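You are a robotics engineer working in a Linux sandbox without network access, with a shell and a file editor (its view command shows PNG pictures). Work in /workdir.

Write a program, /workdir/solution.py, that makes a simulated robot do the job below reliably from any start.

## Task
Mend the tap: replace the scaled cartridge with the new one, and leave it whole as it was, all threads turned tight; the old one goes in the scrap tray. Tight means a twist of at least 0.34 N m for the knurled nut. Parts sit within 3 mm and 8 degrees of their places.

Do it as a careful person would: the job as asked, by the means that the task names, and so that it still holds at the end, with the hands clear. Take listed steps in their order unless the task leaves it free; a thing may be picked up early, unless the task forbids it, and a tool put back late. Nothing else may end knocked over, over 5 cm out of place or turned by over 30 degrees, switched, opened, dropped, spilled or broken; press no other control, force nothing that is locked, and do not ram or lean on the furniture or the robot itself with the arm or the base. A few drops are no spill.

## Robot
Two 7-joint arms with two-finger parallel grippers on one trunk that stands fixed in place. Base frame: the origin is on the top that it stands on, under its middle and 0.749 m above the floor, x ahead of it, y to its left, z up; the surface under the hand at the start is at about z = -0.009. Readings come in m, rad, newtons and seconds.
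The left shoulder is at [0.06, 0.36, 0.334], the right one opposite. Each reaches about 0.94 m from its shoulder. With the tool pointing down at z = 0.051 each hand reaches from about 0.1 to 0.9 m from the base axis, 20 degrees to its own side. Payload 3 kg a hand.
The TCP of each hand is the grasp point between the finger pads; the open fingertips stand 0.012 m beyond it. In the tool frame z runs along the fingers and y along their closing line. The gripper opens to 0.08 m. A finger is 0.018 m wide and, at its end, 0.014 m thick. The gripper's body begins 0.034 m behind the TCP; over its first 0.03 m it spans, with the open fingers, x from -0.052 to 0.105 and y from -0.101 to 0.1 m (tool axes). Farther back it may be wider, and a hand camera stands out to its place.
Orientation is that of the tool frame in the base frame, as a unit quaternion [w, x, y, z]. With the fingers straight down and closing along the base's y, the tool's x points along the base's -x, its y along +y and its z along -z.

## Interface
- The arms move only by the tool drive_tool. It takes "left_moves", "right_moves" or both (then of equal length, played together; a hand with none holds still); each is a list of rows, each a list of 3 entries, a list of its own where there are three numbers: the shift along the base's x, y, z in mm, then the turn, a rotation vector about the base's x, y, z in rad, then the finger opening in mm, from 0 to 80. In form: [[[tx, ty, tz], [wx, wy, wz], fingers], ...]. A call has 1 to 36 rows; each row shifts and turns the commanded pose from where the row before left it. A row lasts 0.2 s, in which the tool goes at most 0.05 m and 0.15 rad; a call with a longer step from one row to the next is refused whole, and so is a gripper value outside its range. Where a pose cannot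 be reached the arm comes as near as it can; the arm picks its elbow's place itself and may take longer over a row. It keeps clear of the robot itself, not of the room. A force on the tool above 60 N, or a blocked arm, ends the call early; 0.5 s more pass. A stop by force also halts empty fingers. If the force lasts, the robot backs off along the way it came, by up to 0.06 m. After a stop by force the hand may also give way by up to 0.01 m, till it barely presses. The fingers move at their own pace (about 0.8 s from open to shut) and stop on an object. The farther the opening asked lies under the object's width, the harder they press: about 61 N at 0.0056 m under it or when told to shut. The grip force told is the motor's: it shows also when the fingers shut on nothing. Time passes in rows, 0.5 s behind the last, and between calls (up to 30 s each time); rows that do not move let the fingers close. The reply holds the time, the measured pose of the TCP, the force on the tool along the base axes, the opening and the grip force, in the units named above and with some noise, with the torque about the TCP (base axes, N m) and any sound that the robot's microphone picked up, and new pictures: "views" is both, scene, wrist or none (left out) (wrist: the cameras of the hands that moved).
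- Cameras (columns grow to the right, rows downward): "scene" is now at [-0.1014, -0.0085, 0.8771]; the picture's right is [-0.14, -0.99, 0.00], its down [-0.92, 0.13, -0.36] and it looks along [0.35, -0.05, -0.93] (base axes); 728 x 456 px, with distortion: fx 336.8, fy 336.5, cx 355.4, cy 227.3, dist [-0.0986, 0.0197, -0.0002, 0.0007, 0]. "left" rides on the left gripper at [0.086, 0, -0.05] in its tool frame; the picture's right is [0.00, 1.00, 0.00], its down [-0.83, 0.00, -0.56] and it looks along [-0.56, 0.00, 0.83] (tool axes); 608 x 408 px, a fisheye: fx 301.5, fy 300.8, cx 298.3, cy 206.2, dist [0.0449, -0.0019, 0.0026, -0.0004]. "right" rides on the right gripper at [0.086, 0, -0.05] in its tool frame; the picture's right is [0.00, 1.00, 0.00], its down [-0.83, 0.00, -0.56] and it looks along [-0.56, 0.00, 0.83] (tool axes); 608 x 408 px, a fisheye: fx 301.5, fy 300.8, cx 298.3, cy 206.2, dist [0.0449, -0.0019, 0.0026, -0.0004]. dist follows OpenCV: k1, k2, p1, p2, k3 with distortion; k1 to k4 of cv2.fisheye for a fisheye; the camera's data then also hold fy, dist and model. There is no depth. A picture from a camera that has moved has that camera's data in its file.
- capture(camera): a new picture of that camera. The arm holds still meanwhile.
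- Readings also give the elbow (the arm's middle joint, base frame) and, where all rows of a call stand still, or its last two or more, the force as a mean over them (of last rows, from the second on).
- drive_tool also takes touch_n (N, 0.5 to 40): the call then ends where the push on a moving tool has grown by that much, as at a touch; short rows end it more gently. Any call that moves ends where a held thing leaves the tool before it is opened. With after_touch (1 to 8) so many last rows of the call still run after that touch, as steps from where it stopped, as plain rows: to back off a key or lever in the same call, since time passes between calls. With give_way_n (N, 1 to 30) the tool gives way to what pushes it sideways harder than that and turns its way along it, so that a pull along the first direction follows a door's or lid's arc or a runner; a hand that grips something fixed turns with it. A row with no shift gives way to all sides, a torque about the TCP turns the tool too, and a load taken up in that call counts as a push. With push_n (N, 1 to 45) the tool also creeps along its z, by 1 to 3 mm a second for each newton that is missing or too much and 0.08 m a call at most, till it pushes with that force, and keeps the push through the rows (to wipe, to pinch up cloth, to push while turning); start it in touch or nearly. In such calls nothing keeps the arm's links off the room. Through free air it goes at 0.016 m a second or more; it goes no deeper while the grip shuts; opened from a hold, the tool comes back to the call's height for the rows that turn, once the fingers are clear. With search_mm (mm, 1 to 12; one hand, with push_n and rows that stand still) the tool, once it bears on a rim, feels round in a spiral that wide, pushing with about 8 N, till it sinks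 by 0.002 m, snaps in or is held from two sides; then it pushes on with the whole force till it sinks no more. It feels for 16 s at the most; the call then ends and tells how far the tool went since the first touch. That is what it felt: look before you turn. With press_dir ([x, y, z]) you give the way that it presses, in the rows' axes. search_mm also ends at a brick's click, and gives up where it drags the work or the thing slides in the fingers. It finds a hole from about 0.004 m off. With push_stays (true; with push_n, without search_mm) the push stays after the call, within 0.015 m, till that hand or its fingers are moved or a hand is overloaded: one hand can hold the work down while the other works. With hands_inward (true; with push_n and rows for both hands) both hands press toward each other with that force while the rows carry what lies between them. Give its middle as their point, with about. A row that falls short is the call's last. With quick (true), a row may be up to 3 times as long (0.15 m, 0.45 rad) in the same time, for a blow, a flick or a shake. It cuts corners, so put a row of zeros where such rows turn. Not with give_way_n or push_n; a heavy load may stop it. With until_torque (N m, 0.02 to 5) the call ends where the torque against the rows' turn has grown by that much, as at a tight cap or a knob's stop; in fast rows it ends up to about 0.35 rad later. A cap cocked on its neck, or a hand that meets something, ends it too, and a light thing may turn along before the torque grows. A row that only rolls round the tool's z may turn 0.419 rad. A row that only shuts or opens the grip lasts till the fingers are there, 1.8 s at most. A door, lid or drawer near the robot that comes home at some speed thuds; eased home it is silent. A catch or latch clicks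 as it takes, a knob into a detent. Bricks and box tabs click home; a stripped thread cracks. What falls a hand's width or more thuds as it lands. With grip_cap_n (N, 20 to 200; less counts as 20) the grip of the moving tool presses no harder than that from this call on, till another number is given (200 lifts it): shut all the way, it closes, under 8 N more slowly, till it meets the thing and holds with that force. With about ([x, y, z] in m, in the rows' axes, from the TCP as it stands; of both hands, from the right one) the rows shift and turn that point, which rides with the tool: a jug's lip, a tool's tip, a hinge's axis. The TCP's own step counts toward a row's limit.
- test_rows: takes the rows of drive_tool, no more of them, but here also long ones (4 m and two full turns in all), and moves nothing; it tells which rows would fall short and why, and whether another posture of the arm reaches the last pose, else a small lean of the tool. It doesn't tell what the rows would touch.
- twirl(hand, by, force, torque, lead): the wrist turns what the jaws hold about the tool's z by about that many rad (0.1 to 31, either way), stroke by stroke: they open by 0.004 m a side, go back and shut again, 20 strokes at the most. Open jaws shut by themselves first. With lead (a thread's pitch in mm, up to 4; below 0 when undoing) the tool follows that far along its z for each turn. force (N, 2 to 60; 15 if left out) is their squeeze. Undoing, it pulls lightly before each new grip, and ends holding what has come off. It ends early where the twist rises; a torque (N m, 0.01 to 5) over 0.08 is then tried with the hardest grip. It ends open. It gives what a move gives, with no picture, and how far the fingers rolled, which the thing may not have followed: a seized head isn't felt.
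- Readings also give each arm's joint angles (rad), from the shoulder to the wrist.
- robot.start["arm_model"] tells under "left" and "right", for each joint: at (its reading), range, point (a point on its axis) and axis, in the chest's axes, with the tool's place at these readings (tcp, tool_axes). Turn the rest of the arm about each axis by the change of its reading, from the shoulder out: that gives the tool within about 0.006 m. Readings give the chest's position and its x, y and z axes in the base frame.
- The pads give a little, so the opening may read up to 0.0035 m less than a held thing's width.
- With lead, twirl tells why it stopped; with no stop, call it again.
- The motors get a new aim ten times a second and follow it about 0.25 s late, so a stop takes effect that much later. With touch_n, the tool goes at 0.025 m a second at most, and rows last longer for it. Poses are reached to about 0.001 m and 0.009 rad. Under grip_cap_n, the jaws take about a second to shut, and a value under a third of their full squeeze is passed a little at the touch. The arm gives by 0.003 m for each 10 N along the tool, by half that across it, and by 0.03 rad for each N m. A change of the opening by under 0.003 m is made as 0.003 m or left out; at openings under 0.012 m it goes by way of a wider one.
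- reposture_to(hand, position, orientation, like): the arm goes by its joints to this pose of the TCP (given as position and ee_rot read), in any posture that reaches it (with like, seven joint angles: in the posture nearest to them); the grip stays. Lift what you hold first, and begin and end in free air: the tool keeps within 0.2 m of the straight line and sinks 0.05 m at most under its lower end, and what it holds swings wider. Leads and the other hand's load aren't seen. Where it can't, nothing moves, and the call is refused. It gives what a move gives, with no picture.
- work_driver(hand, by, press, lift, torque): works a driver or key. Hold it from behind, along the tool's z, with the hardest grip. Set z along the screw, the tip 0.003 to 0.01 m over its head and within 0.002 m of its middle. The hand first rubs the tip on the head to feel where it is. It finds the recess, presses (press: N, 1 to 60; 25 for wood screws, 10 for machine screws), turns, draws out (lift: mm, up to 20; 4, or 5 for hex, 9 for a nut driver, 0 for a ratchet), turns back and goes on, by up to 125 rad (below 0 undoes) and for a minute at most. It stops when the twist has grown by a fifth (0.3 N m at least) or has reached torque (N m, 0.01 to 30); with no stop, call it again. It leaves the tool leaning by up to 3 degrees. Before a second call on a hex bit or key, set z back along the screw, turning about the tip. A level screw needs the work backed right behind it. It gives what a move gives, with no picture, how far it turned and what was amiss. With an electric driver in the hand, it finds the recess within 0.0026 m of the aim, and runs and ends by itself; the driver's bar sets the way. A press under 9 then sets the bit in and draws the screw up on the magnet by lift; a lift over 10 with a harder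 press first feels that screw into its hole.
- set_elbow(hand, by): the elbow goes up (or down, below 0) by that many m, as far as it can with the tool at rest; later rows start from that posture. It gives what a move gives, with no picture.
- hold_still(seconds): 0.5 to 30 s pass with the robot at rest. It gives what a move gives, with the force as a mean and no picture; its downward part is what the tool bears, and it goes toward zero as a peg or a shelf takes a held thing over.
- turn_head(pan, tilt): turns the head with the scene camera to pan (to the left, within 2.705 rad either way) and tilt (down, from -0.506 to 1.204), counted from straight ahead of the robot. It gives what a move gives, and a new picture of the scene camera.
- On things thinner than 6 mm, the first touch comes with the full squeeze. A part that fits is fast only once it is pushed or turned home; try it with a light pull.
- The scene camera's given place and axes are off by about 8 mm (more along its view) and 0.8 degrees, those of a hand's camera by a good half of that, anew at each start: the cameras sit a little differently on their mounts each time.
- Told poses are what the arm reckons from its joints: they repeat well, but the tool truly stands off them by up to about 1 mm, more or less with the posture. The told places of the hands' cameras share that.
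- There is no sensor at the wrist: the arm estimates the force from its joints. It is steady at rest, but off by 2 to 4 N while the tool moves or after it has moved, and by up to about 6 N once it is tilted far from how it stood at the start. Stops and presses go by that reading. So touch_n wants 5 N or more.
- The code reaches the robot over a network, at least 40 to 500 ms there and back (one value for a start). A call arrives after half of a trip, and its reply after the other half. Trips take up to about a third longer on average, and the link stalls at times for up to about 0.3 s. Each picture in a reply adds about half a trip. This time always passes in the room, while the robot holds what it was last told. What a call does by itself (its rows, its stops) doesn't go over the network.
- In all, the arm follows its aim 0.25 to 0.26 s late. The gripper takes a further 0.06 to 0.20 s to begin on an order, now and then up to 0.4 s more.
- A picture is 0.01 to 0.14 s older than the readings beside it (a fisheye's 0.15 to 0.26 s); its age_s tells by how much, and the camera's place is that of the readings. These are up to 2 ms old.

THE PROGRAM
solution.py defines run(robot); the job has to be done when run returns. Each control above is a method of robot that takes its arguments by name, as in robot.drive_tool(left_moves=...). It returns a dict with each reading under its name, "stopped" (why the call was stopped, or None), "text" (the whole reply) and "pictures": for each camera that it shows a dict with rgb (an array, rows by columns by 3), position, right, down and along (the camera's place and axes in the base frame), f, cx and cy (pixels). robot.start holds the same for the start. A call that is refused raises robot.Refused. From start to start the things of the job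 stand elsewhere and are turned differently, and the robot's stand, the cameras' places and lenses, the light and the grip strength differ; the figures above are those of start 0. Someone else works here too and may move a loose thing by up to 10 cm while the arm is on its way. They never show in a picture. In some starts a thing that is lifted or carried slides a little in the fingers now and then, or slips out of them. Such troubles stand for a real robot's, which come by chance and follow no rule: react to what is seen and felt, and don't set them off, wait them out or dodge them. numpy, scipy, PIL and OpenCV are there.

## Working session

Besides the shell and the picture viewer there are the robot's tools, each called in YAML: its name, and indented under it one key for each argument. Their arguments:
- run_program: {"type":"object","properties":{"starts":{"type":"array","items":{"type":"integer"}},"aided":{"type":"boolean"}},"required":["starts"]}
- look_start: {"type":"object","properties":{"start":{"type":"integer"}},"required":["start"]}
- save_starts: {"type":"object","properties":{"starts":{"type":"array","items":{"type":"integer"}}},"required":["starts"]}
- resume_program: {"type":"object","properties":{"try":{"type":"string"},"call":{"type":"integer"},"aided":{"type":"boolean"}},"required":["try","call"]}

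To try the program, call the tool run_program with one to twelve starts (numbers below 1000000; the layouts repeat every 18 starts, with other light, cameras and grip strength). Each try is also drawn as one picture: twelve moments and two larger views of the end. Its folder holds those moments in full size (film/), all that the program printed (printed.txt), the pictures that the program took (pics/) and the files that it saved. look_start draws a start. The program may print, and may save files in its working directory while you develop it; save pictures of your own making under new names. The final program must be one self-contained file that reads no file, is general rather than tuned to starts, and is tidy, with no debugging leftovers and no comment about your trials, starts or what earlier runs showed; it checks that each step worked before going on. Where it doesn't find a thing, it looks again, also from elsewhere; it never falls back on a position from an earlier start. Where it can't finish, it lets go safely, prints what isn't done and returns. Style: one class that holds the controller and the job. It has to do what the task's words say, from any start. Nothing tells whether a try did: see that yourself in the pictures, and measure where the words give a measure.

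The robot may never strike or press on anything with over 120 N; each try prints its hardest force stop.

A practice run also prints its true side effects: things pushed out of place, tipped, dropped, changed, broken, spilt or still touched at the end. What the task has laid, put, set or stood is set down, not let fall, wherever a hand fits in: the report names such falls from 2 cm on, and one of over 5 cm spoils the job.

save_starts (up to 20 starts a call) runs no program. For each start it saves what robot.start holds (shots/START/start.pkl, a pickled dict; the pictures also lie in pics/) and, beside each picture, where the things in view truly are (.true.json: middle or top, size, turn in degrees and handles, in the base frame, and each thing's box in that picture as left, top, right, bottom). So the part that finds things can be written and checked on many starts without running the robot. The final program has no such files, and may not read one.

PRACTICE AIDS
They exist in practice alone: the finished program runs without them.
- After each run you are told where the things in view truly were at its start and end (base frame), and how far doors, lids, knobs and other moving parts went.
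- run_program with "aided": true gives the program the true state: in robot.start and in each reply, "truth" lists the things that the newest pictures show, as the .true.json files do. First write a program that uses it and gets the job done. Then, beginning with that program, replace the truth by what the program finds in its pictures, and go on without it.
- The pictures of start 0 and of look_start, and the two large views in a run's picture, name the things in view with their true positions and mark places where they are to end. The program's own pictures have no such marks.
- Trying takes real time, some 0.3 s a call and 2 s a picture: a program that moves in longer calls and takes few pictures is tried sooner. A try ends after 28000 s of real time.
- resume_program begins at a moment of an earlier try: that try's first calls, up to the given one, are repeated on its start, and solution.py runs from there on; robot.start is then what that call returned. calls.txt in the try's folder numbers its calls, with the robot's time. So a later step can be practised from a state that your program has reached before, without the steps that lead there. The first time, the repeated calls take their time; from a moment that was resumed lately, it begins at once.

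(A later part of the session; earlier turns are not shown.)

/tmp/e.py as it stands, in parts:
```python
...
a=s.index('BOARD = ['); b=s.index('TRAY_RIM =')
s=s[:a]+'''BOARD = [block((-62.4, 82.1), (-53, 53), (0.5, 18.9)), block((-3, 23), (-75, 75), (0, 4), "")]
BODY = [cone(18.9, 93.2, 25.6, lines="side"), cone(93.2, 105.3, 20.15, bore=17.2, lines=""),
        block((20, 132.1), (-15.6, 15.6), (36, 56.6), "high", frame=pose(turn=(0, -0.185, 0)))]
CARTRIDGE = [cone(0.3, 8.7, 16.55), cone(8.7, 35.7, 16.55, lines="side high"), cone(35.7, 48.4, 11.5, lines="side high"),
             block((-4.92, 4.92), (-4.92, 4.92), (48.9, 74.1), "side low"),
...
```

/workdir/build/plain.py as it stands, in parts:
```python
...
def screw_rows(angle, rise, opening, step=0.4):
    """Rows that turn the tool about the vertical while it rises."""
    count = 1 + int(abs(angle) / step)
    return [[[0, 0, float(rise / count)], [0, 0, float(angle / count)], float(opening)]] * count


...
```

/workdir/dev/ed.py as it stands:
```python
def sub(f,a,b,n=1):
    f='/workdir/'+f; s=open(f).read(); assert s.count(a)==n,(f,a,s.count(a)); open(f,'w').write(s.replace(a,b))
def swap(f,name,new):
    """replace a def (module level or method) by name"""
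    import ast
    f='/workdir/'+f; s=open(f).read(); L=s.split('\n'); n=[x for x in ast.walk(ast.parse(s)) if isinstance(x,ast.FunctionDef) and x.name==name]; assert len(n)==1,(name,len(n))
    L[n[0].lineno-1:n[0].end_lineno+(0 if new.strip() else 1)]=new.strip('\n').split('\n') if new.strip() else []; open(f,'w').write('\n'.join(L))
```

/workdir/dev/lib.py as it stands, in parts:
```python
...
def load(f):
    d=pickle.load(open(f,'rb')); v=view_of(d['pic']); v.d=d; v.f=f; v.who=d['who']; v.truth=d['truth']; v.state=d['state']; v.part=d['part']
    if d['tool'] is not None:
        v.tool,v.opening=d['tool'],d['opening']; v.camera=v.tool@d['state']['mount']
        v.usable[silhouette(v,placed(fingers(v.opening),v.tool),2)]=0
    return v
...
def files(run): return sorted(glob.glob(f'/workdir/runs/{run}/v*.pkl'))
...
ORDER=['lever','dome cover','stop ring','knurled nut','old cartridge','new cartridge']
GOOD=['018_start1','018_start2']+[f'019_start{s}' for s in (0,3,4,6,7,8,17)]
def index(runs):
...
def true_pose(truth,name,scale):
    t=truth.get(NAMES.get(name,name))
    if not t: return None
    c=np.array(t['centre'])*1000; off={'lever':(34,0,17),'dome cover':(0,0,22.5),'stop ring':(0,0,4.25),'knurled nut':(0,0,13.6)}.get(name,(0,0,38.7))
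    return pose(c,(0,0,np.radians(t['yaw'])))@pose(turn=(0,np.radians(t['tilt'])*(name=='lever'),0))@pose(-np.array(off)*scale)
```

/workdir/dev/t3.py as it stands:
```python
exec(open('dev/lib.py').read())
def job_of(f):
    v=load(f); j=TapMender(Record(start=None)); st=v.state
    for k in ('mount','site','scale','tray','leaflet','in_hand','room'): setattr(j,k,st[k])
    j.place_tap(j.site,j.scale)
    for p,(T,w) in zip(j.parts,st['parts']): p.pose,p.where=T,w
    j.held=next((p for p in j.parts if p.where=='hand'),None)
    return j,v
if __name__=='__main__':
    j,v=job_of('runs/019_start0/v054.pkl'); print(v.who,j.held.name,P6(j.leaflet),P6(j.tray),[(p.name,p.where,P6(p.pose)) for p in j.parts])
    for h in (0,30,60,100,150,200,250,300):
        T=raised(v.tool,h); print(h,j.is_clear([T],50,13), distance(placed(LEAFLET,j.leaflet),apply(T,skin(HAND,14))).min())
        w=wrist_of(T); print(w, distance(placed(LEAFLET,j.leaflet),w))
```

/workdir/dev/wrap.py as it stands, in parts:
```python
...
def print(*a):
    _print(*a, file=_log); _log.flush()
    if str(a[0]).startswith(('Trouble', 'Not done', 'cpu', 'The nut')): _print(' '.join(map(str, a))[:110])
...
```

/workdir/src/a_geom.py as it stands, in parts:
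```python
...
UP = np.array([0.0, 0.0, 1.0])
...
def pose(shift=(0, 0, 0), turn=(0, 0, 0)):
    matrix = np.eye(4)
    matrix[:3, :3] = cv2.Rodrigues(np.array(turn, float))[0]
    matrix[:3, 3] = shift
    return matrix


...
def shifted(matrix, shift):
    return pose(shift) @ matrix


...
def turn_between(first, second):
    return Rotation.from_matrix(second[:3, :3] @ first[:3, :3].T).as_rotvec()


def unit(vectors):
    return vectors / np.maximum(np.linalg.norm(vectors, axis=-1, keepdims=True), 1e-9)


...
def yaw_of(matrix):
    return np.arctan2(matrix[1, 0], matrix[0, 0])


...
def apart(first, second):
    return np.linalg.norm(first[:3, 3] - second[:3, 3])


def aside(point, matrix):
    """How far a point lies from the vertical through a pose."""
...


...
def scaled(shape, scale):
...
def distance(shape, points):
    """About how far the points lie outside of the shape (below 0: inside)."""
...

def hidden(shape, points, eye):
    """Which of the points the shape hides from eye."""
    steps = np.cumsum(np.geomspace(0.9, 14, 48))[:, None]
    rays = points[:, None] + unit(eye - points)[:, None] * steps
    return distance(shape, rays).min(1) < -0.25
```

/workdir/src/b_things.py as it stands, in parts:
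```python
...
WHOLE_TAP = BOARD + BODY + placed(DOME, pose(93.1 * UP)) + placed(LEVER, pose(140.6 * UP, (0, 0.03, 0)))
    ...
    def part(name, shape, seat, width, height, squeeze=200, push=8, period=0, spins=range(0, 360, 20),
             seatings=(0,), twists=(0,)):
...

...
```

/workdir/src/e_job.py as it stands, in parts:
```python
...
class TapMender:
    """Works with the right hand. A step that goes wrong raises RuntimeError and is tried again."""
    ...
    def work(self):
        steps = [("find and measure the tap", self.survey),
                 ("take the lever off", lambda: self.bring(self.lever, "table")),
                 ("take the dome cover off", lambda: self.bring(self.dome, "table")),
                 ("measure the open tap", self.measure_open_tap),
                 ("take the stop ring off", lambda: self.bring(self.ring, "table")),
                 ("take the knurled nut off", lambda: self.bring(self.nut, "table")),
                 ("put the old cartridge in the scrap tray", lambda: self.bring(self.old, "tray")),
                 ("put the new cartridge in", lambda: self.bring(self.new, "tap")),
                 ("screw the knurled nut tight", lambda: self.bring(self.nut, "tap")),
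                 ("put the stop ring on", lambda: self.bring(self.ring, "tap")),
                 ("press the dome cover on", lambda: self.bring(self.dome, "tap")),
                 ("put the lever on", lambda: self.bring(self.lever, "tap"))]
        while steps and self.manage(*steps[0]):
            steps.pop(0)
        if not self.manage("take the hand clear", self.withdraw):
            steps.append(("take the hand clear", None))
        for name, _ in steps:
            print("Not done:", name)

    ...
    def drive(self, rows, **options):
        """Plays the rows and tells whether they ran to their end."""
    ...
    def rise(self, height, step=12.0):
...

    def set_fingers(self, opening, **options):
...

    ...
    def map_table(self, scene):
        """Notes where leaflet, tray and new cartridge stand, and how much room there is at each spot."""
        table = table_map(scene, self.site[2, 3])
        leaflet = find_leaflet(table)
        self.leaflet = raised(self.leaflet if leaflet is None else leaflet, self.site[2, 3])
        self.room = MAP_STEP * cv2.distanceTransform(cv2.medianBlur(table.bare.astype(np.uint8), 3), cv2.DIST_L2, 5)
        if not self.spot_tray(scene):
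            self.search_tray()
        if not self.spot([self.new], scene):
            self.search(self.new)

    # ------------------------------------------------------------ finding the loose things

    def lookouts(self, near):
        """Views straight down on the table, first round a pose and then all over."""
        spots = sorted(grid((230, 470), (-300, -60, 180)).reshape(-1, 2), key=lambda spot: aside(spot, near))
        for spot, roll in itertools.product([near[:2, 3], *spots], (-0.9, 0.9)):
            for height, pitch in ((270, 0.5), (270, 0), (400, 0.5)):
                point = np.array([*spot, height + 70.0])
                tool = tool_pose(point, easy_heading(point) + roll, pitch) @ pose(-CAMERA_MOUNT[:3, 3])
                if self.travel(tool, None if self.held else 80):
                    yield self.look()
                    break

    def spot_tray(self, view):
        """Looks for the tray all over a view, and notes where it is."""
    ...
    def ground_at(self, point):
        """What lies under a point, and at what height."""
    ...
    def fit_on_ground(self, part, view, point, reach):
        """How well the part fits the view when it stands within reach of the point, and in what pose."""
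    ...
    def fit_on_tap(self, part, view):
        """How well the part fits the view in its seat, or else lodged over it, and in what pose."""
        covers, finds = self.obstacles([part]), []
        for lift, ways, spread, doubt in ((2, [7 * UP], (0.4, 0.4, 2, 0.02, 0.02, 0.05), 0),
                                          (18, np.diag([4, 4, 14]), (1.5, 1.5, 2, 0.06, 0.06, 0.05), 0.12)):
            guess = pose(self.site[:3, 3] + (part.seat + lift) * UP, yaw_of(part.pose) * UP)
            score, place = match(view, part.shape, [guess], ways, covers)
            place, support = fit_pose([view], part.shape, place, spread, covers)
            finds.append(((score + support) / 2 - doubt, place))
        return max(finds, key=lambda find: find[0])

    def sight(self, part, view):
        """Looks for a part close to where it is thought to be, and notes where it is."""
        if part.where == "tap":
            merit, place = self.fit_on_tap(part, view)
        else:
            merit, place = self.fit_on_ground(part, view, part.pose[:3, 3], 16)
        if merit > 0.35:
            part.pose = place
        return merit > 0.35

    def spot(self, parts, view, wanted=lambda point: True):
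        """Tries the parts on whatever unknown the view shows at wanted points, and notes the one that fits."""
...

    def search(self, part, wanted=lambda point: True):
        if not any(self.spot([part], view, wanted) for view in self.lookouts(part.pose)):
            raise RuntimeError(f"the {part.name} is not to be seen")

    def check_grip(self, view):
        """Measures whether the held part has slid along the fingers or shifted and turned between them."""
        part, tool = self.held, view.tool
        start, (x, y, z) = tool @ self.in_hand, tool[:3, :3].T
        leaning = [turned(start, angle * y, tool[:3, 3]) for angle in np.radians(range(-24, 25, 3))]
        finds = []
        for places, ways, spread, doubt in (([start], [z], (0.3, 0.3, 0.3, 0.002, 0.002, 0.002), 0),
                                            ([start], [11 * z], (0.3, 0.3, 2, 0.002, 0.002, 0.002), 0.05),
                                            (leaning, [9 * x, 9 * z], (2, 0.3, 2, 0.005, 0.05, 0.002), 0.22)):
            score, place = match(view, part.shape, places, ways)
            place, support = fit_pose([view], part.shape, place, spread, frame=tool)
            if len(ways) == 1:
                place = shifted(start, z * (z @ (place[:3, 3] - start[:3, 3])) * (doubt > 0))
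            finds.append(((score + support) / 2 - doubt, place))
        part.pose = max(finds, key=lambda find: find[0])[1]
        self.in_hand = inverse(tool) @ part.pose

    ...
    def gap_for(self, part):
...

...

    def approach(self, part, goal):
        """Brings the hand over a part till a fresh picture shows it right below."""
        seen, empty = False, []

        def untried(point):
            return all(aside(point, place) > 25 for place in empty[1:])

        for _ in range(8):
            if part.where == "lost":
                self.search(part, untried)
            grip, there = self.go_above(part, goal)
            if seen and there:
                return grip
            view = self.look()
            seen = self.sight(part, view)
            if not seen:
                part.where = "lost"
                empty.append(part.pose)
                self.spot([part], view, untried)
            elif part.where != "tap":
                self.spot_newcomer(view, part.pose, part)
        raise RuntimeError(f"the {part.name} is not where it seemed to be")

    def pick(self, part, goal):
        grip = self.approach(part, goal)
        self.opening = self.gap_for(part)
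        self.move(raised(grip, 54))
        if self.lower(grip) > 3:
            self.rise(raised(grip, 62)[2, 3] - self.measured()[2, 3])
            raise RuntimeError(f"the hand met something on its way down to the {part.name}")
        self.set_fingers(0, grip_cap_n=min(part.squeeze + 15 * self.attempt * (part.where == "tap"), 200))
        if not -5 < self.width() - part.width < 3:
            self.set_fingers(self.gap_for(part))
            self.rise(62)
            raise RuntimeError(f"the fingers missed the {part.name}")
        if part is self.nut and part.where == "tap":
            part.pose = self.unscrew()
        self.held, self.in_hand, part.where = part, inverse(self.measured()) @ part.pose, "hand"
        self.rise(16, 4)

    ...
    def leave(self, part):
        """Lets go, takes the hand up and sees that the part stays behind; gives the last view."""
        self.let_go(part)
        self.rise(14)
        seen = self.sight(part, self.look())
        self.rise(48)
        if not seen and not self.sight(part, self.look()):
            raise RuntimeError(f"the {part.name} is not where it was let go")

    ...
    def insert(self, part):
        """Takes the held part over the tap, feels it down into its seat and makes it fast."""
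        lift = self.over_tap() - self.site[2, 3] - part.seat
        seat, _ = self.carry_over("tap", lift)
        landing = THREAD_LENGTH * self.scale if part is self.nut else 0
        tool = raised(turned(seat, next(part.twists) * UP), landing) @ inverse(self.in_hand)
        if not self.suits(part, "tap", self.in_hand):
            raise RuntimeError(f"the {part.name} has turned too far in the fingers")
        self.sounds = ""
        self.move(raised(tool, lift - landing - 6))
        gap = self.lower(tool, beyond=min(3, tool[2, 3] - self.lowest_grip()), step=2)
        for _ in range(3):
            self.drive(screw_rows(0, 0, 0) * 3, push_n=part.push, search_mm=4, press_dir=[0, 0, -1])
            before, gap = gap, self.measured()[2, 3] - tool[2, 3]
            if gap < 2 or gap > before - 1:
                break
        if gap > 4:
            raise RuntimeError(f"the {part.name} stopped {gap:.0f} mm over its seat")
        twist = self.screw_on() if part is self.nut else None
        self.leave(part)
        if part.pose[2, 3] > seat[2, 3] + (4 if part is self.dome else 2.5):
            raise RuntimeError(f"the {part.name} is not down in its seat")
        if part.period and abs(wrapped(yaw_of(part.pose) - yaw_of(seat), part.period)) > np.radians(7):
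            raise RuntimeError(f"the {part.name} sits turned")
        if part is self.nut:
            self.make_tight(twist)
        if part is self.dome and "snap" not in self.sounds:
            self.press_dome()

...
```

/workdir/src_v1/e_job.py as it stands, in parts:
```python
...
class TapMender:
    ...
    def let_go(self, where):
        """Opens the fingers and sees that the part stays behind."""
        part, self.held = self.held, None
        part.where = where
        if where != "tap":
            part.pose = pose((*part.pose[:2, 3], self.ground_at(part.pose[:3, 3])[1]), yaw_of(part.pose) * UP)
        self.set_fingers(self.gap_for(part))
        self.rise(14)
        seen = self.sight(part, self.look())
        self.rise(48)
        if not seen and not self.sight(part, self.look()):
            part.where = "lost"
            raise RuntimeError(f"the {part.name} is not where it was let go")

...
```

```bash
cd /workdir && grep -n "snap" runs/01[89]*/log.txt runs/018*/printed.txt | cut -c1-260; for r in 018_start1 018_start2 019_start3 019_start4 019_start8 019_start7 019_start17; do echo == $r; cat runs/$r/log.txt runs/$r/printed.txt 2>/dev/null | sed -n '/Done: put the stop ring on/,/Done: press/p' | grep "insert\|fit" | tail -9 | cut -c1-250;  cat runs/$r/log.txt runs/$r/printed.txt 2>/dev/null | grep -m1 "fit.*dome" ; done
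```

```text
runs/019_start4/log.txt:346: 502.3 insert [249.8, 152.0, 122.1] h98.2 l0.3 F[2.0, 0.8, 1.4] Tz0.10 w52.2 ['the right tool went since the first touch: [-0.0012, -0.0007, -0.0301]', 'heard: snap', 'stopped in row 3 : it sank and bears again, or is held from two 
runs/018_start1/printed.txt:307: 484.5 insert>lower>move [268.4, 82.2, 119.2] h80.5 l0.3 F[-0.3, -1.3, 1.2] Tz0.07 w51.2 ['heard: snap', 'stopped in row 26 : the force on the tool changed by as much as was asked']
== 018_start1
   fit v32 dome cover 0.44 [269.7, 90.0, 166.0, -99.7, 2.5] ('TRUE', [0.268, 0.083, 0.19], 0.167, -100.0, 1)
 478.2 insert>move [268.0, 82.0, 192.1] h80.5 l0.9 F[-0.5, -2.5, 0.5] Tz0.07 w48.8 
 484.5 insert>lower>move [268.4, 82.2, 119.2] h80.5 l0.3 F[-0.3, -1.3, 1.2] Tz0.07 w51.2 ['heard: snap', 'stopped in row 26 : the force on the tool changed by as much as was asked']
 502.0 insert [268.5, 82.1, 119.2] h78.2 l0.8 F[-1.2, 1.3, 6.0] Tz0.02 w51.2 ['the right tool went since the first touch: [0.0001, -0.0001, -0.0001]']
 503.8 insert>let_go>set_fingers [268.4, 82.1, 119.1] h78.2 l0.6 F[-0.2, -0.8, -0.4] Tz-0.06 w75.2 
 504.9 insert>let_go>rise>move [269.0, 80.0, 129.3] h78.2 l1.2 F[-1.0, -3.1, -1.2] Tz0.20 w75.2 
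 505.9 insert>let_go>look [268.9, 80.1, 129.3] h78.2 l1.2 F[-1.0, -3.2, -1.3] Tz0.20 w75.2 
   fit v33 dome cover 0.63 [268.8, 82.6, 84.0, -101.8, 0.2] ('TRUE', [0.269, 0.082, 0.106], 0.084, -102.0, 0)
 508.0 insert>let_go>rise>move [268.6, 80.0, 178.1] h78.2 l1.2 F[0.6, -0.4, 0.3] Tz0.10 w75.2 
   fit v8 dome cover 0.51 [268.5, 82.6, 83.5, -99.6, 0.3] ('TRUE', [0.269, 0.082, 0.106], 0.084, -99.0, 0)
== 018_start2
   fit v36 dome cover 0.57 [344.9, -203.7, -4.1, -120.2, 0.1] ('TRUE', [0.345, -0.203, 0.019], -0.006, -120.0, 0)
   fit v37 dome cover 0.59 [347.1, -204.6, -4.0, -120.2, 0.1] ('TRUE', [0.347, -0.204, 0.019], -0.006, -120.0, 0)
   fit v38 dome cover 0.52 [347.5, -205.8, -4.0, -120.2, 0.1] ('TRUE', [0.348, -0.205, 0.019], -0.006, -120.0, 0)
   fit v39 dome cover 0.56 [347.6, -205.8, -4.2, -120.2, 0.1] ('TRUE', [0.348, -0.205, 0.019], -0.006, -120.0, 0)
   fit v40 dome cover 0.57 [347.5, -205.5, -4.2, -120.2, 0.1] ('TRUE', [0.348, -0.205, 0.019], -0.006, -120.0, 0)
   fit v41 dome cover 0.55 [348.2, -204.9, -4.2, -120.2, 0.1] ('TRUE', [0.348, -0.204, 0.019], -0.006, -120.0, 0)
   fit v42 dome cover 0.53 [347.9, -204.9, -4.2, -120.2, 0.1] ('TRUE', [0.348, -0.204, 0.019], -0.006, -120.0, 0)
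   fit v43 dome cover 0.55 [348.1, -205.1, -4.3, -120.2, 0.1] ('TRUE', [0.349, -0.204, 0.019], -0.006, -120.0, 0)
   fit v44 dome cover 0.56 [348.7, -205.2, -4.3, -120.2, 0.0] ('TRUE', [0.349, -0.205, 0.019], -0.006, -120.0, 0)
   fit v8 dome cover 0.70 [231.1, 62.7, 96.3, -82.0, 0.2] ('TRUE', [0.231, 0.063, 0.12], 0.096, -82.0, 0)
== 019_start3
   fit v9 dome cover 0.63 [268.4, 114.9, 93.6, -104.9, 0.1] ('TRUE', [0.269, 0.115, 0.116], 0.093, -105.0, 0)
== 019_start4
 492.9 insert>move [250.0, 152.6, 195.6] h98.3 l0.5 F[0.2, -1.7, -0.2] Tz0.13 w49.6 
 497.0 insert>lower>move [250.7, 152.6, 152.0] h98.2 l0.3 F[1.8, -1.1, 1.4] Tz0.05 w52.2 ['stopped in row 17 : the force on the tool changed by as much as was asked']
 498.1 insert>lower>move [250.7, 152.6, 152.0] h98.2 l0.3 F[0.5, -1.4, 2.0] Tz0.12 w52.2 ['stopped in row 2 : the force on the tool changed by as much as was asked']
 502.3 insert [249.8, 152.0, 122.1] h98.2 l0.3 F[2.0, 0.8, 1.4] Tz0.10 w52.2 ['the right tool went since the first touch: [-0.0012, -0.0007, -0.0301]', 'heard: snap', 'stopped in row 3 : it sank and bears again, or is held from two sides']
 503.6 insert>let_go>set_fingers [249.8, 152.0, 122.0] h98.2 l0.3 F[1.5, 0.1, 1.1] Tz0.09 w76.2 
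 504.6 insert>let_go>rise>move [249.4, 151.8, 135.9] h98.1 l0.3 F[0.6, -2.0, -0.5] Tz-0.01 w76.2 
 505.4 insert>let_go>look [249.3, 151.8, 135.9] h98.2 l0.3 F[0.6, -2.1, -0.6] Tz0.00 w76.2 
   fit v46 dome cover 0.62 [249.7, 151.2, 87.4, -81.7, 0.3] ('TRUE', [0.25, 0.151, 0.11], 0.087, -82.0, 0)
 507.2 insert>let_go>rise>move [249.8, 151.7, 183.6] h98.2 l0.3 F[1.5, -0.5, 0.6] Tz-0.06 w76.2 
   fit v9 dome cover 0.66 [250.0, 152.4, 86.7, -81.5, 0.3] ('TRUE', [0.25, 0.151, 0.11], 0.087, -82.0, 0)
== 019_start8
 492.7 insert>move [244.2, 8.0, 183.7] h115.5 l0.3 F[0.3, 0.4, -0.2] Tz0.28 w34.9 
 497.4 insert>lower>move [244.4, 8.3, 138.1] h115.5 l0.4 F[-0.9, 1.1, -0.6] Tz0.24 w34.9 ['stopped in row 17 : the force on the tool changed by as much as was asked']
 501.7 insert [244.6, 7.1, 137.9] h115.2 l0.2 F[-0.1, 1.9, -0.9] Tz0.26 w34.9 ['the right tool went since the first touch: [0.0001, -0.0011, -0.0001]', 'stopped in row 3 : it sank and bears again, or is held from two sides']
 503.1 insert>let_go>set_fingers [244.6, 7.1, 137.9] h115.2 l0.2 F[-0.3, 0.9, -0.5] Tz0.25 w58.9 
 504.5 insert>let_go>rise>move [244.8, 6.8, 151.6] h115.2 l0.2 F[-0.5, 1.0, -1.0] Tz-0.03 w58.9 
 505.6 insert>let_go>look [244.9, 6.8, 151.5] h115.2 l0.2 F[-0.5, 1.1, -1.2] Tz-0.03 w58.9 
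   fit v39 stop ring 0.63 [244.8, 7.1, 124.5, -104.8, 0.3] ('TRUE', [0.245, 0.007, 0.13], 0.125, -105.0, 0)
 507.8 insert>let_go>rise>move [244.5, 6.8, 199.6] h115.2 l0.2 F[-0.2, 0.7, -0.5] Tz-0.09 w58.9 
   fit v40 dome cover 0.05 [375.8, 109.8, -2.6, -120.0, 0.0] ('TRUE', [0.332, 0.162, 0.02], -0.004, -119.0, 0)
   fit v9 dome cover 0.56 [244.5, 7.7, 93.4, -104.4, 0.5] ('TRUE', [0.245, 0.008, 0.118], 0.094, -105.0, 0)
== 019_start7
 566.5 insert>move [254.7, 78.8, 199.4] h67.4 l0.1 F[-1.5, -0.2, 0.1] Tz0.10 w51.3 
 572.8 insert>lower>move [254.4, 78.9, 124.9] h68.0 l0.6 F[-0.9, -1.2, -0.3] Tz-0.04 w53.7 ['stopped in row 27 : the force on the tool changed by as much as was asked']
 574.1 insert>lower>move [254.6, 79.0, 124.9] h68.0 l0.6 F[-1.2, -1.9, 1.0] Tz-0.04 w53.7 ['stopped in row 2 : the force on the tool changed by as much as was asked']
 579.6 insert [255.1, 78.3, 124.6] h66.9 l0.4 F[-1.0, -0.3, 1.0] Tz0.13 w53.7 ['the right tool went since the first touch: [0.0002, -0.0008, -0.0001]', 'stopped in row 3 : it sank and bears again, or is held from two sides']
 581.0 insert>let_go>set_fingers [255.0, 78.3, 124.5] h66.9 l0.4 F[-0.9, 0.1, 0.1] Tz0.19 w77.9 
 582.2 insert>let_go>rise>move [254.7, 78.1, 137.8] h66.9 l0.4 F[-0.8, -0.8, -1.4] Tz0.03 w77.9 
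 583.2 insert>let_go>look [254.7, 78.3, 137.8] h66.9 l0.4 F[-0.8, -0.8, -1.4] Tz0.03 w77.9 
   fit v44 dome cover 0.55 [254.9, 78.4, 88.1, -93.0, 0.3] ('TRUE', [0.256, 0.078, 0.112], 0.088, -92.0, 0)
 585.3 insert>let_go>rise>move [254.7, 78.4, 186.3] h66.9 l0.3 F[-0.8, -1.0, -2.3] Tz0.08 w77.9 
   fit v9 dome cover 0.63 [254.9, 78.6, 86.2, -92.0, 0.6] ('TRUE', [0.255, 0.078, 0.111], 0.087, -92.0, 0)
== 019_start17
 510.4 insert>lower>move [235.0, -32.9, 147.3] h80.9 l0.4 F[2.1, -2.2, -1.4] Tz0.02 w52.5 ['stopped in row 21 : the force on the tool changed by as much as was asked']
 512.2 insert>lower>move [235.3, -32.9, 137.2] h80.9 l0.4 F[2.0, -2.3, 1.9] Tz0.12 w52.5 ['stopped in row 5 : the force on the tool changed by as much as was asked']
 513.4 insert>lower>move [235.9, -32.7, 135.1] h80.3 l0.9 F[2.2, -4.2, 0.4] Tz0.13 w52.5 ['stopped in row 3 : the force on the tool changed by as much as was asked']
 520.4 insert [235.6, -34.0, 130.7] h80.8 l1.0 F[2.3, -3.9, 9.3] Tz0.07 w52.5 ['the right tool went since the first touch: [-0.0002, -0.0014, -0.004]', 'stopped in row 3 : it sank and bears again, or is held from two sides']
 522.3 insert>let_go>set_fingers [235.6, -34.1, 130.8] h80.9 l0.9 F[2.7, -1.4, 0.9] Tz0.06 w76.4 
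 523.3 insert>let_go>rise>move [235.5, -34.4, 144.3] h80.9 l0.9 F[2.0, 0.6, -0.9] Tz0.00 w76.4 
 524.1 insert>let_go>look [235.5, -34.3, 144.2] h80.9 l0.9 F[2.0, 0.6, -0.8] Tz0.01 w76.4 
   fit v43 dome cover 0.61 [235.6, -33.2, 95.3, -99.2, 0.3] ('TRUE', [0.236, -0.033, 0.118], 0.095, -99.0, 0)
 526.0 insert>let_go>rise>move [235.6, -34.3, 192.5] h80.9 l0.9 F[1.5, -0.6, -1.0] Tz-0.02 w76.4 
   fit v9 dome cover 0.70 [235.8, -33.0, 94.8, -98.9, 0.3] ('TRUE', [0.236, -0.033, 0.117], 0.094, -99.0, 0)
```

```bash
cd /workdir && cat > dev/t7.py <<'E'
__name__='x'
exec(open('dev/t3.py').read())
_f=TapMender.fit_on_ground; M=[]
def f(s,*a): r=_f(s,*a); M.append(round(float(r[0]),2)); return r
TapMender.fit_on_ground=f
_m=match; SC=[]
def match(*a): r=_m(*a); SC.append(round(float(r[0]),2)); return r
I=index(GOOD)
for run in GOOD:
    j,_=job_of(files(run)[5]); v=load(files(run)[0]); old=j.new.pose; j.new.where='lost'; M.clear()
    _,rough=match(v,scaled(WHOLE_TAP,j.scale),[j.site],[(40,0,0),(0,40,0)]); v.camera=shifted(v.camera,j.site[:3,3]-rough[:3,3])
    t=time.time(); ok=j.spot([j.new],v); print(run,ok,M,round(apart(old,j.new.pose)),round(time.time()-t,1),end=' tray ')
    SC.clear(); t0=j.tray; print(j.spot_tray(v),SC,round(apart(t0,j.tray)),end=' | ')
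    for d in I:
        if d['run']==run and d['part']=='old cartridge' and 'set_down' in d['who']:
            j,v=job_of(d['f']); SC.clear(); t0=j.tray; ok=j.spot_tray(v); tr=d['truth'].get('scrap'); print(ok,SC,round(apart(t0,j.tray)),tr and (j.tray[:2,3]-np.array(tr['top'][:2])*1000),end=' | ')
    print()
E
python3 dev/t7.py
```

```text
018_start1 True [0.52, 0.28, 0.1, 0.24] 7 5.5 tray True [0.76, 0.74] 4 | True [0.59, 0.39] 4 [-0.33 -0.67] | True [0.65, 0.4] 4 [-1.82  0.35] | 
018_start2 True [0.53, 0.23, 0.31, 0.2, 0.26, 0.27, 0.29, 0.22] 1 12.2 tray True [0.75, 0.76] 4 | True [0.58, 0.55] 4 [-0.71 -0.29] | True [0.63, 0.65] 4 [-0.75  0.5 ] | 
019_start0 True [0.5, 0.15, 0.27, 0.29] 3 5.7 tray True [0.75, 0.75] 4 | True [0.53, 0.59] 6 [-2.67  0.  ] | True [0.54, 0.59] 6 [-2.67  0.44] | 
019_start3 True [0.52, 0.26, 0.27, 0.26] 4 5.8 tray True [0.75, 0.74] 5 | 
019_start4 True [0.53, 0.3, 0.25] 4 4.3 tray True [0.76, 0.73] 4 | True [0.58, 0.49] 7 [-0.29  1.14] | True [0.62, 0.54] 6 [-0.5   2.75] | 
019_start6 True [0.5, 0.29, 0.22] 3 4.2 tray True [0.71, 0.73] 4 | True [0.66, 0.48] 9 [1.   0.08] | True [0.64, 0.54] 9 [ 1.   -0.33] | 
019_start7 True [0.51, 0.23] 1 2.9 tray True [0.73, 0.72] 7 | True [0.65, 0.36] 3 [-0.71 -0.57] | True [0.7, 0.36] 3 [-0.5 -0.5] | 
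019_start8 True [0.52, 0.28, 0.22] 3 4.5 tray True [0.75, 0.75] 4 | True [0.53, 0.45] 4 [-0.14  3.  ] | True [0.51, 0.42] 16 [-3.47 14.53] | 
019_start17 True [0.41, 0.29, 0.32, 0.2, 0.3, 0.24, 0.25] 5 9.2 tray True [0.74, 0.73] 5 | True [0.56, 0.47] 5 [-1.   -0.67] | True [0.7, 0.46] 4 [-0.16  0.11] | 
```

```bash
cd /workdir && cat > dev/t8.py <<'E'
__name__='x'
exec(open('dev/t3.py').read())
from collections import defaultdict
I=index(GOOD); R=defaultdict(list)
for d in I:
    if d['tool'] is None or not d['part'] or 'lookouts' in d['who'] or 'measure_open_tap' in d['who']: continue
    j,v=job_of(d['f']); p=j.parts[ORDER.index(d['part'])]; T=true_pose(d['truth'],p.name,j.scale)
    if T is None: continue
    if 'check_grip' in d['who']:
        st=v.tool@j.in_hand; j.check_grip(v); dz=(p.pose[:3,3]-st[:3,3]); 
        if np.linalg.norm(dz)>0.5 or abs(T[2,3]-st[2,3])>2: print(d['f'][-22:],p.name,'found',dz,np.degrees(turn_between(st,p.pose)),'true',T[:3,3]-st[:3,3])
    elif d['who'][-1] in('approach','let_go'):
        m,pl=j.fit_on_tap(p,v) if p.where=='tap' else j.fit_on_ground(p,v,p.pose[:3,3],16)
        there=apart(T,p.pose)<25
        R[p.name,p.where,there].append((m,apart(pl,T)))
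        if p.where=='tap' and d['who'][-1]=='approach':
            k=ORDER.index(p.name)
            for q in j.parts[max(k-1,0):k]: q.pose=j.site; R[q.name,'tap',False].append((j.fit_on_tap(q,v)[0],0))
for k in sorted(R): a=np.array(R[k]); print(k,len(a),'merit',np.percentile(a[:,0],[0,20,50,100]),'err',np.percentile(a[:,1],[50,100]))
E
python3 dev/t8.py
```

```text
ns/018_start1/v006.pkl lever found [ 0.02 -0.   -3.5 ] [0. 0. 0.] true [-0.22  0.41 -0.71]
ns/018_start2/v014.pkl stop ring found [ 0.01 -0.01 -3.19] [0. 0. 0.] true [ 0.28  0.18 -3.66]
ns/019_start0/v007.pkl lever found [ 0.05  0.07 -4.64] [0. 0. 0.] true [ 0.17  0.41 -1.78]
ns/019_start0/v021.pkl knurled nut found [-0.03 -0.01 -2.95] [0. 0. 0.] true [-0.44  0.2  -3.  ]
ns/019_start0/v051.pkl stop ring found [-0.02 -0.02 -6.25] [0. 0. 0.] true [ 0.32 -0.42 -5.89]
ns/019_start3/v007.pkl lever found [ 0.02  0.06 -4.66] [0. 0. 0.] true [ 0.15 -0.22 -0.5 ]
ns/019_start4/v037.pkl knurled nut found [ 0.01  0.01 -2.83] [0. 0. 0.] true [ 0.52 -1.79 -1.96]
ns/019_start4/v041.pkl stop ring found [ 0.   -0.02  1.85] [0. 0. 0.] true [ 0.56 -0.35  1.33]
ns/019_start6/v007.pkl lever found [ 0.01  0.09 -4.86] [0. 0. 0.] true [-0.97 -0.49 -0.14]
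ns/019_start6/v025.pkl old cartridge found [0. 0. 0.] [0. 0. 0.] true [ 0.39  0.7  -2.35]
ns/019_start7/v007.pkl lever found [ 0.03  0.04 -3.57] [0. 0. 0.] true [ 0.7   0.71 -0.17]
ns/019_start7/v035.pkl knurled nut found [0. 0. 0.] [0. 0. 0.] true [ 0.94 -0.63  2.08]
ns/019_start7/v051.pkl lever found [0. 0. 0.] [0. 0. 0.] true [0.38 0.87 2.05]
s/019_start17/v007.pkl lever found [ 0.04  0.02 -3.47] [0. 0. 0.] true [-0.72  1.98 -0.89]
('dome cover', 'table', np.False_) 1 merit [0.03 0.03 0.03 0.03] err [68.53 68.53]
('dome cover', 'table', np.True_) 33 merit [0.32 0.46 0.5  0.59] err [1.04 3.72]
('dome cover', 'tap', False) 9 merit [0.37 0.38 0.4  0.43] err [0. 0.]
('dome cover', 'tap', np.True_) 14 merit [0.45 0.51 0.58 0.67] err [0.87 1.82]
('knurled nut', 'table', np.False_) 1 merit [0.09 0.09 0.09 0.09] err [46.93 46.93]
('knurled nut', 'table', np.True_) 17 merit [0.67 0.73 0.73 0.78] err [0.79 2.15]
('knurled nut', 'tap', False) 8 merit [0.17 0.2  0.23 0.28] err [0. 0.]
('knurled nut', 'tap', np.True_) 17 merit [0.62 0.69 0.71 0.77] err [0.72 1.32]
('lever', 'table', np.True_) 14 merit [0.39 0.47 0.51 0.61] err [1.31 2.4 ]
('lever', 'tap', False) 9 merit [0.1  0.11 0.14 0.2 ] err [0. 0.]
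('lever', 'tap', np.True_) 18 merit [0.4  0.44 0.55 0.64] err [1.03 2.31]
('new cartridge', 'table', np.True_) 18 merit [0.49 0.55 0.6  0.65] err [0.83 2.08]
('new cartridge', 'tap', np.True_) 8 merit [0.46 0.49 0.51 0.55] err [0.78 0.98]
('old cartridge', 'tap', np.True_) 8 merit [0.41 0.45 0.47 0.51] err [1.   1.77]
('old cartridge', 'tray', np.True_) 8 merit [0.45 0.49 0.52 0.57] err [0.67 1.18]
('stop ring', 'table', np.True_) 17 merit [0.57 0.62 0.67 0.8 ] err [0.85 1.84]
('stop ring', 'tap', False) 9 merit [0.2  0.22 0.26 0.32] err [0. 0.]
('stop ring', 'tap', np.True_) 17 merit [0.51 0.59 0.65 0.72] err [0.86 1.42]
```

```bash
cd /workdir && python3 - <<'E'
exec(open('dev/ed.py').read())
swap('src/a_geom.py','hidden','''
def hidden(shape, points, eye):
    """Which of the points the shape hides from eye."""
    if not len(points):
        return np.zeros(0, bool)
    steps = np.cumsum(np.geomspace(0.9, 14, 48))[:, None]
    rays = points[:, None] + unit(eye - points)[:, None] * steps
    middle = rays.mean(0)
    span = np.linalg.norm(rays - middle, axis=-1).max()
    return distance([solid for solid in shape if distance([solid], middle).min() < span], rays).min(1) < -0.25
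''')
f='src/e_job.py'
sub(f,"0.02, 0.02, 0.05), 0),","0.02, 0.02, 0.05), 0.05),")
sub(f,"0.06, 0.06, 0.05), 0.12)):","0.06, 0.06, 0.05), 0.17)):")
sub(f,"merit > 0.35","merit > 0.3",2)
swap(f,'let_go','''
    def settle(self, part):
        """Takes it that a part has come to rest right under the place where it last was."""
        point = part.pose[:3, 3]
        on_tap = aside(point, self.site) < 15
        part.where, height = ("tap", self.site[2, 3] + part.seat) if on_tap else self.ground_at(point)
        part.pose = pose((*point[:2], height), yaw_of(part.pose) * UP)

    def let_go(self, part):
        self.held = None
        self.settle(part)
        self.set_fingers(self.gap_for(part))
''')
swap(f,'search','''
    def search(self, part, wanted=lambda point: True):
        return any(self.spot([part], view, wanted) for view in self.lookouts(part.pose))
''')
sub(f,'''        if not self.spot([self.new], scene):
            self.search(self.new)
''','''        if not self.spot([self.new], scene) and not self.search(self.new):
            raise RuntimeError("the new cartridge is not to be seen")
''')
sub(f,'''            if part.where == "lost":
                self.search(part, untried)
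''','''            if part.where == "lost" and not self.search(part, untried):
                self.settle(part)
                raise RuntimeError(f"the {part.name} is not to be seen")
''')
sub(f,'''            self.rise(62)
            raise RuntimeError(f"the fingers missed''','''            self.rise(62)
            part.where = "lost" if self.attempt % 2 else part.where
            raise RuntimeError(f"the fingers missed''')
sub(f,"stays behind; gives the last view.","stays behind.")
sub(f,'''        for _ in range(3):
            self.drive(screw_rows(0, 0, 0) * 3, push_n''','''        for _ in range(0 if "snap" in self.sounds else 3):
            self.drive(screw_rows(0, 0, 0) * 3, push_n''')
E
./mk
```

```text
1336 build/plain.py
```

run_program:
  starts: [6,0]
  aided: true

```text
start 6: the program ran to its end; ended at 366 s after 197 calls; force stops 0; side effects: mt nut is still touched; picture: runs/024_start6/film.png
truly, at the start (base frame, m): new cartridge middle [0.105, 0.221, 0.037], turned -12.0 degrees; tap lever middle [0.247, 0.014, 0.153], turned -85.0 degrees; dome cover middle [0.244, 0.048, 0.113], turned -85.0 degrees; scrap top [0.359, -0.157, 0.003], turned -101.0 degrees; mixer tap leaflet middle [0.531, -0.01, 0.138], turned -84.0 degrees; scrap tray middle [0.359, -0.157, 0.013], turned -101.0 degrees
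truly, at the end (base frame, m): new cartridge middle [0.105, 0.221, 0.037], turned -12.0 degrees; scald stop ring middle [0.428, -0.359, 0.003], turned -160.0 degrees; tap lever middle [0.305, 0.168, 0.016], turned -80.0 degrees; knurled nut middle [0.524, -0.359, 0.073], turned -113.0 degrees; dome cover middle [0.347, 0.265, 0.021], turned -80.0 degrees; scaled cartridge middle [0.244, 0.048, 0.119], turned -85.0 degrees; scrap top [0.359, -0.157, 0.003], turned -101.0 degrees; scrap tray middle [0.359, -0.157, 0.013], turned -101.0 degrees; mixer tap leaflet middle [0.531, -0.01, 0.138], turned -84.0 degrees
Trouble: things stand otherwise than thought where the knurled nut was to go
Trouble: things stand otherwise than thought where the knurled nut was to go
Trouble: things stand otherwise than thought where the knurled nut was to go
Trouble: things stand otherwise than thought where the knurled nut was to go
Trouble: things stand otherwise than thought where the knurled nut was to go
Trouble: things stand otherwise than thought where the knurled nut was to go
Trouble: things stand otherwise than thought where the knurled nut was to go
Trouble: things stand otherwise than thought where the knurled nut was to go
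Trouble: things stand otherwise than thought where the knurled nut was to go
Trouble: things stand otherwise than thought where the knurled nut was to go
Trouble: things stand otherwise than thought where the knurled nut was to go
Trouble: things stand otherwise than thought where the knurled nut was to go
Trouble: things stand otherwise than thought where the knurled nut was to go
Trouble: things stand otherwise than thought where the knurled nut was to go
Trouble: things stand otherwise than thought where the knurled nut was to go
Trouble: things stand otherwise than thought where the knurled nut was to go
Trouble: things stand otherwise than thought where the knurled nut was to go
Trouble: things stand otherwise than thought where the knurled nut was to go
Trouble: things stand otherwise than thought where the knurled nut was to go
Trouble: things stand otherwise than thought where the knurled nut was to go
Trouble: things stand otherwise than thought where the knurled nut was to go
Trouble: things stand otherwise than thought where the knurled nut was to go
Trouble: things stand otherwise than thought where the knurled nut was to go
Trouble: things stand otherwise than thought where the knurled nut was to go
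Not done: take the knurled nut off
Not done: put the old cartridge in the scrap tray
Not done: put the new cartridge in
Not done: screw the knurled nut tight
Not done: put the stop ring on
Not done: press the dome cover on
Not done: put the lever on
Not done: take the hand clear
cpu 25 s, pictures 46

start 0: the program ran to its end; ended at 156 s after 83 calls; force stops 0; side effects: pressed on utility wall n with the arm or base; picture: runs/024_start0/film.png
truly, at the start (base frame, m): new cartridge middle [0.149, 0.172, 0.029], turned -23.0 degrees; tap lever middle [0.199, 0.005, 0.146], turned -85.0 degrees; dome cover middle [0.195, 0.039, 0.106], turned -85.0 degrees; scrap top [0.284, -0.26, -0.005], turned -102.0 degrees; mixer tap leaflet middle [0.381, 0.116, 0.132], turned -81.0 degrees
truly, at the end (base frame, m): new cartridge middle [0.149, 0.172, 0.029], turned -23.0 degrees; scald stop ring middle [0.195, 0.039, 0.117], turned -85.0 degrees; tap lever middle [0.422, -0.248, 0.008], turned -100.0 degrees; knurled nut middle [0.195, 0.039, 0.099], turned -85.0 degrees; dome cover middle [0.695, -0.01, 0.013], turned -163.0 degrees; scaled cartridge middle [0.195, 0.039, 0.111], turned -85.0 degrees; scrap top [0.284, -0.26, -0.005], turned -102.0 degrees; mixer tap leaflet middle [0.381, 0.116, 0.132], turned -81.0 degrees
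Trouble: the dome cover slipped out of the fingers
Trouble: the arm was stopped on its way
Trouble: the arm was stopped on its way
Trouble: the arm was stopped on its way
Trouble: the arm was stopped on its way
Trouble: the arm was stopped on its way
Trouble: the arm was stopped on its way
Trouble: the arm was stopped on its way
Trouble: the arm was stopped on its way
Trouble: the arm was stopped on its way
Trouble: the arm was stopped on its way
Trouble: the arm was stopped on its way
Not done: take the dome cover off
Not done: measure the open tap
Not done: take the stop ring off
Not done: take the knurled nut off
Not done: put the old cartridge in the scrap tray
Not done: put the new cartridge in
Not done: screw the knurled nut tight
Not done: put the stop ring on
Not done: press the dome cover on
Not done: put the lever on
cpu 23 s, pictures 16
```

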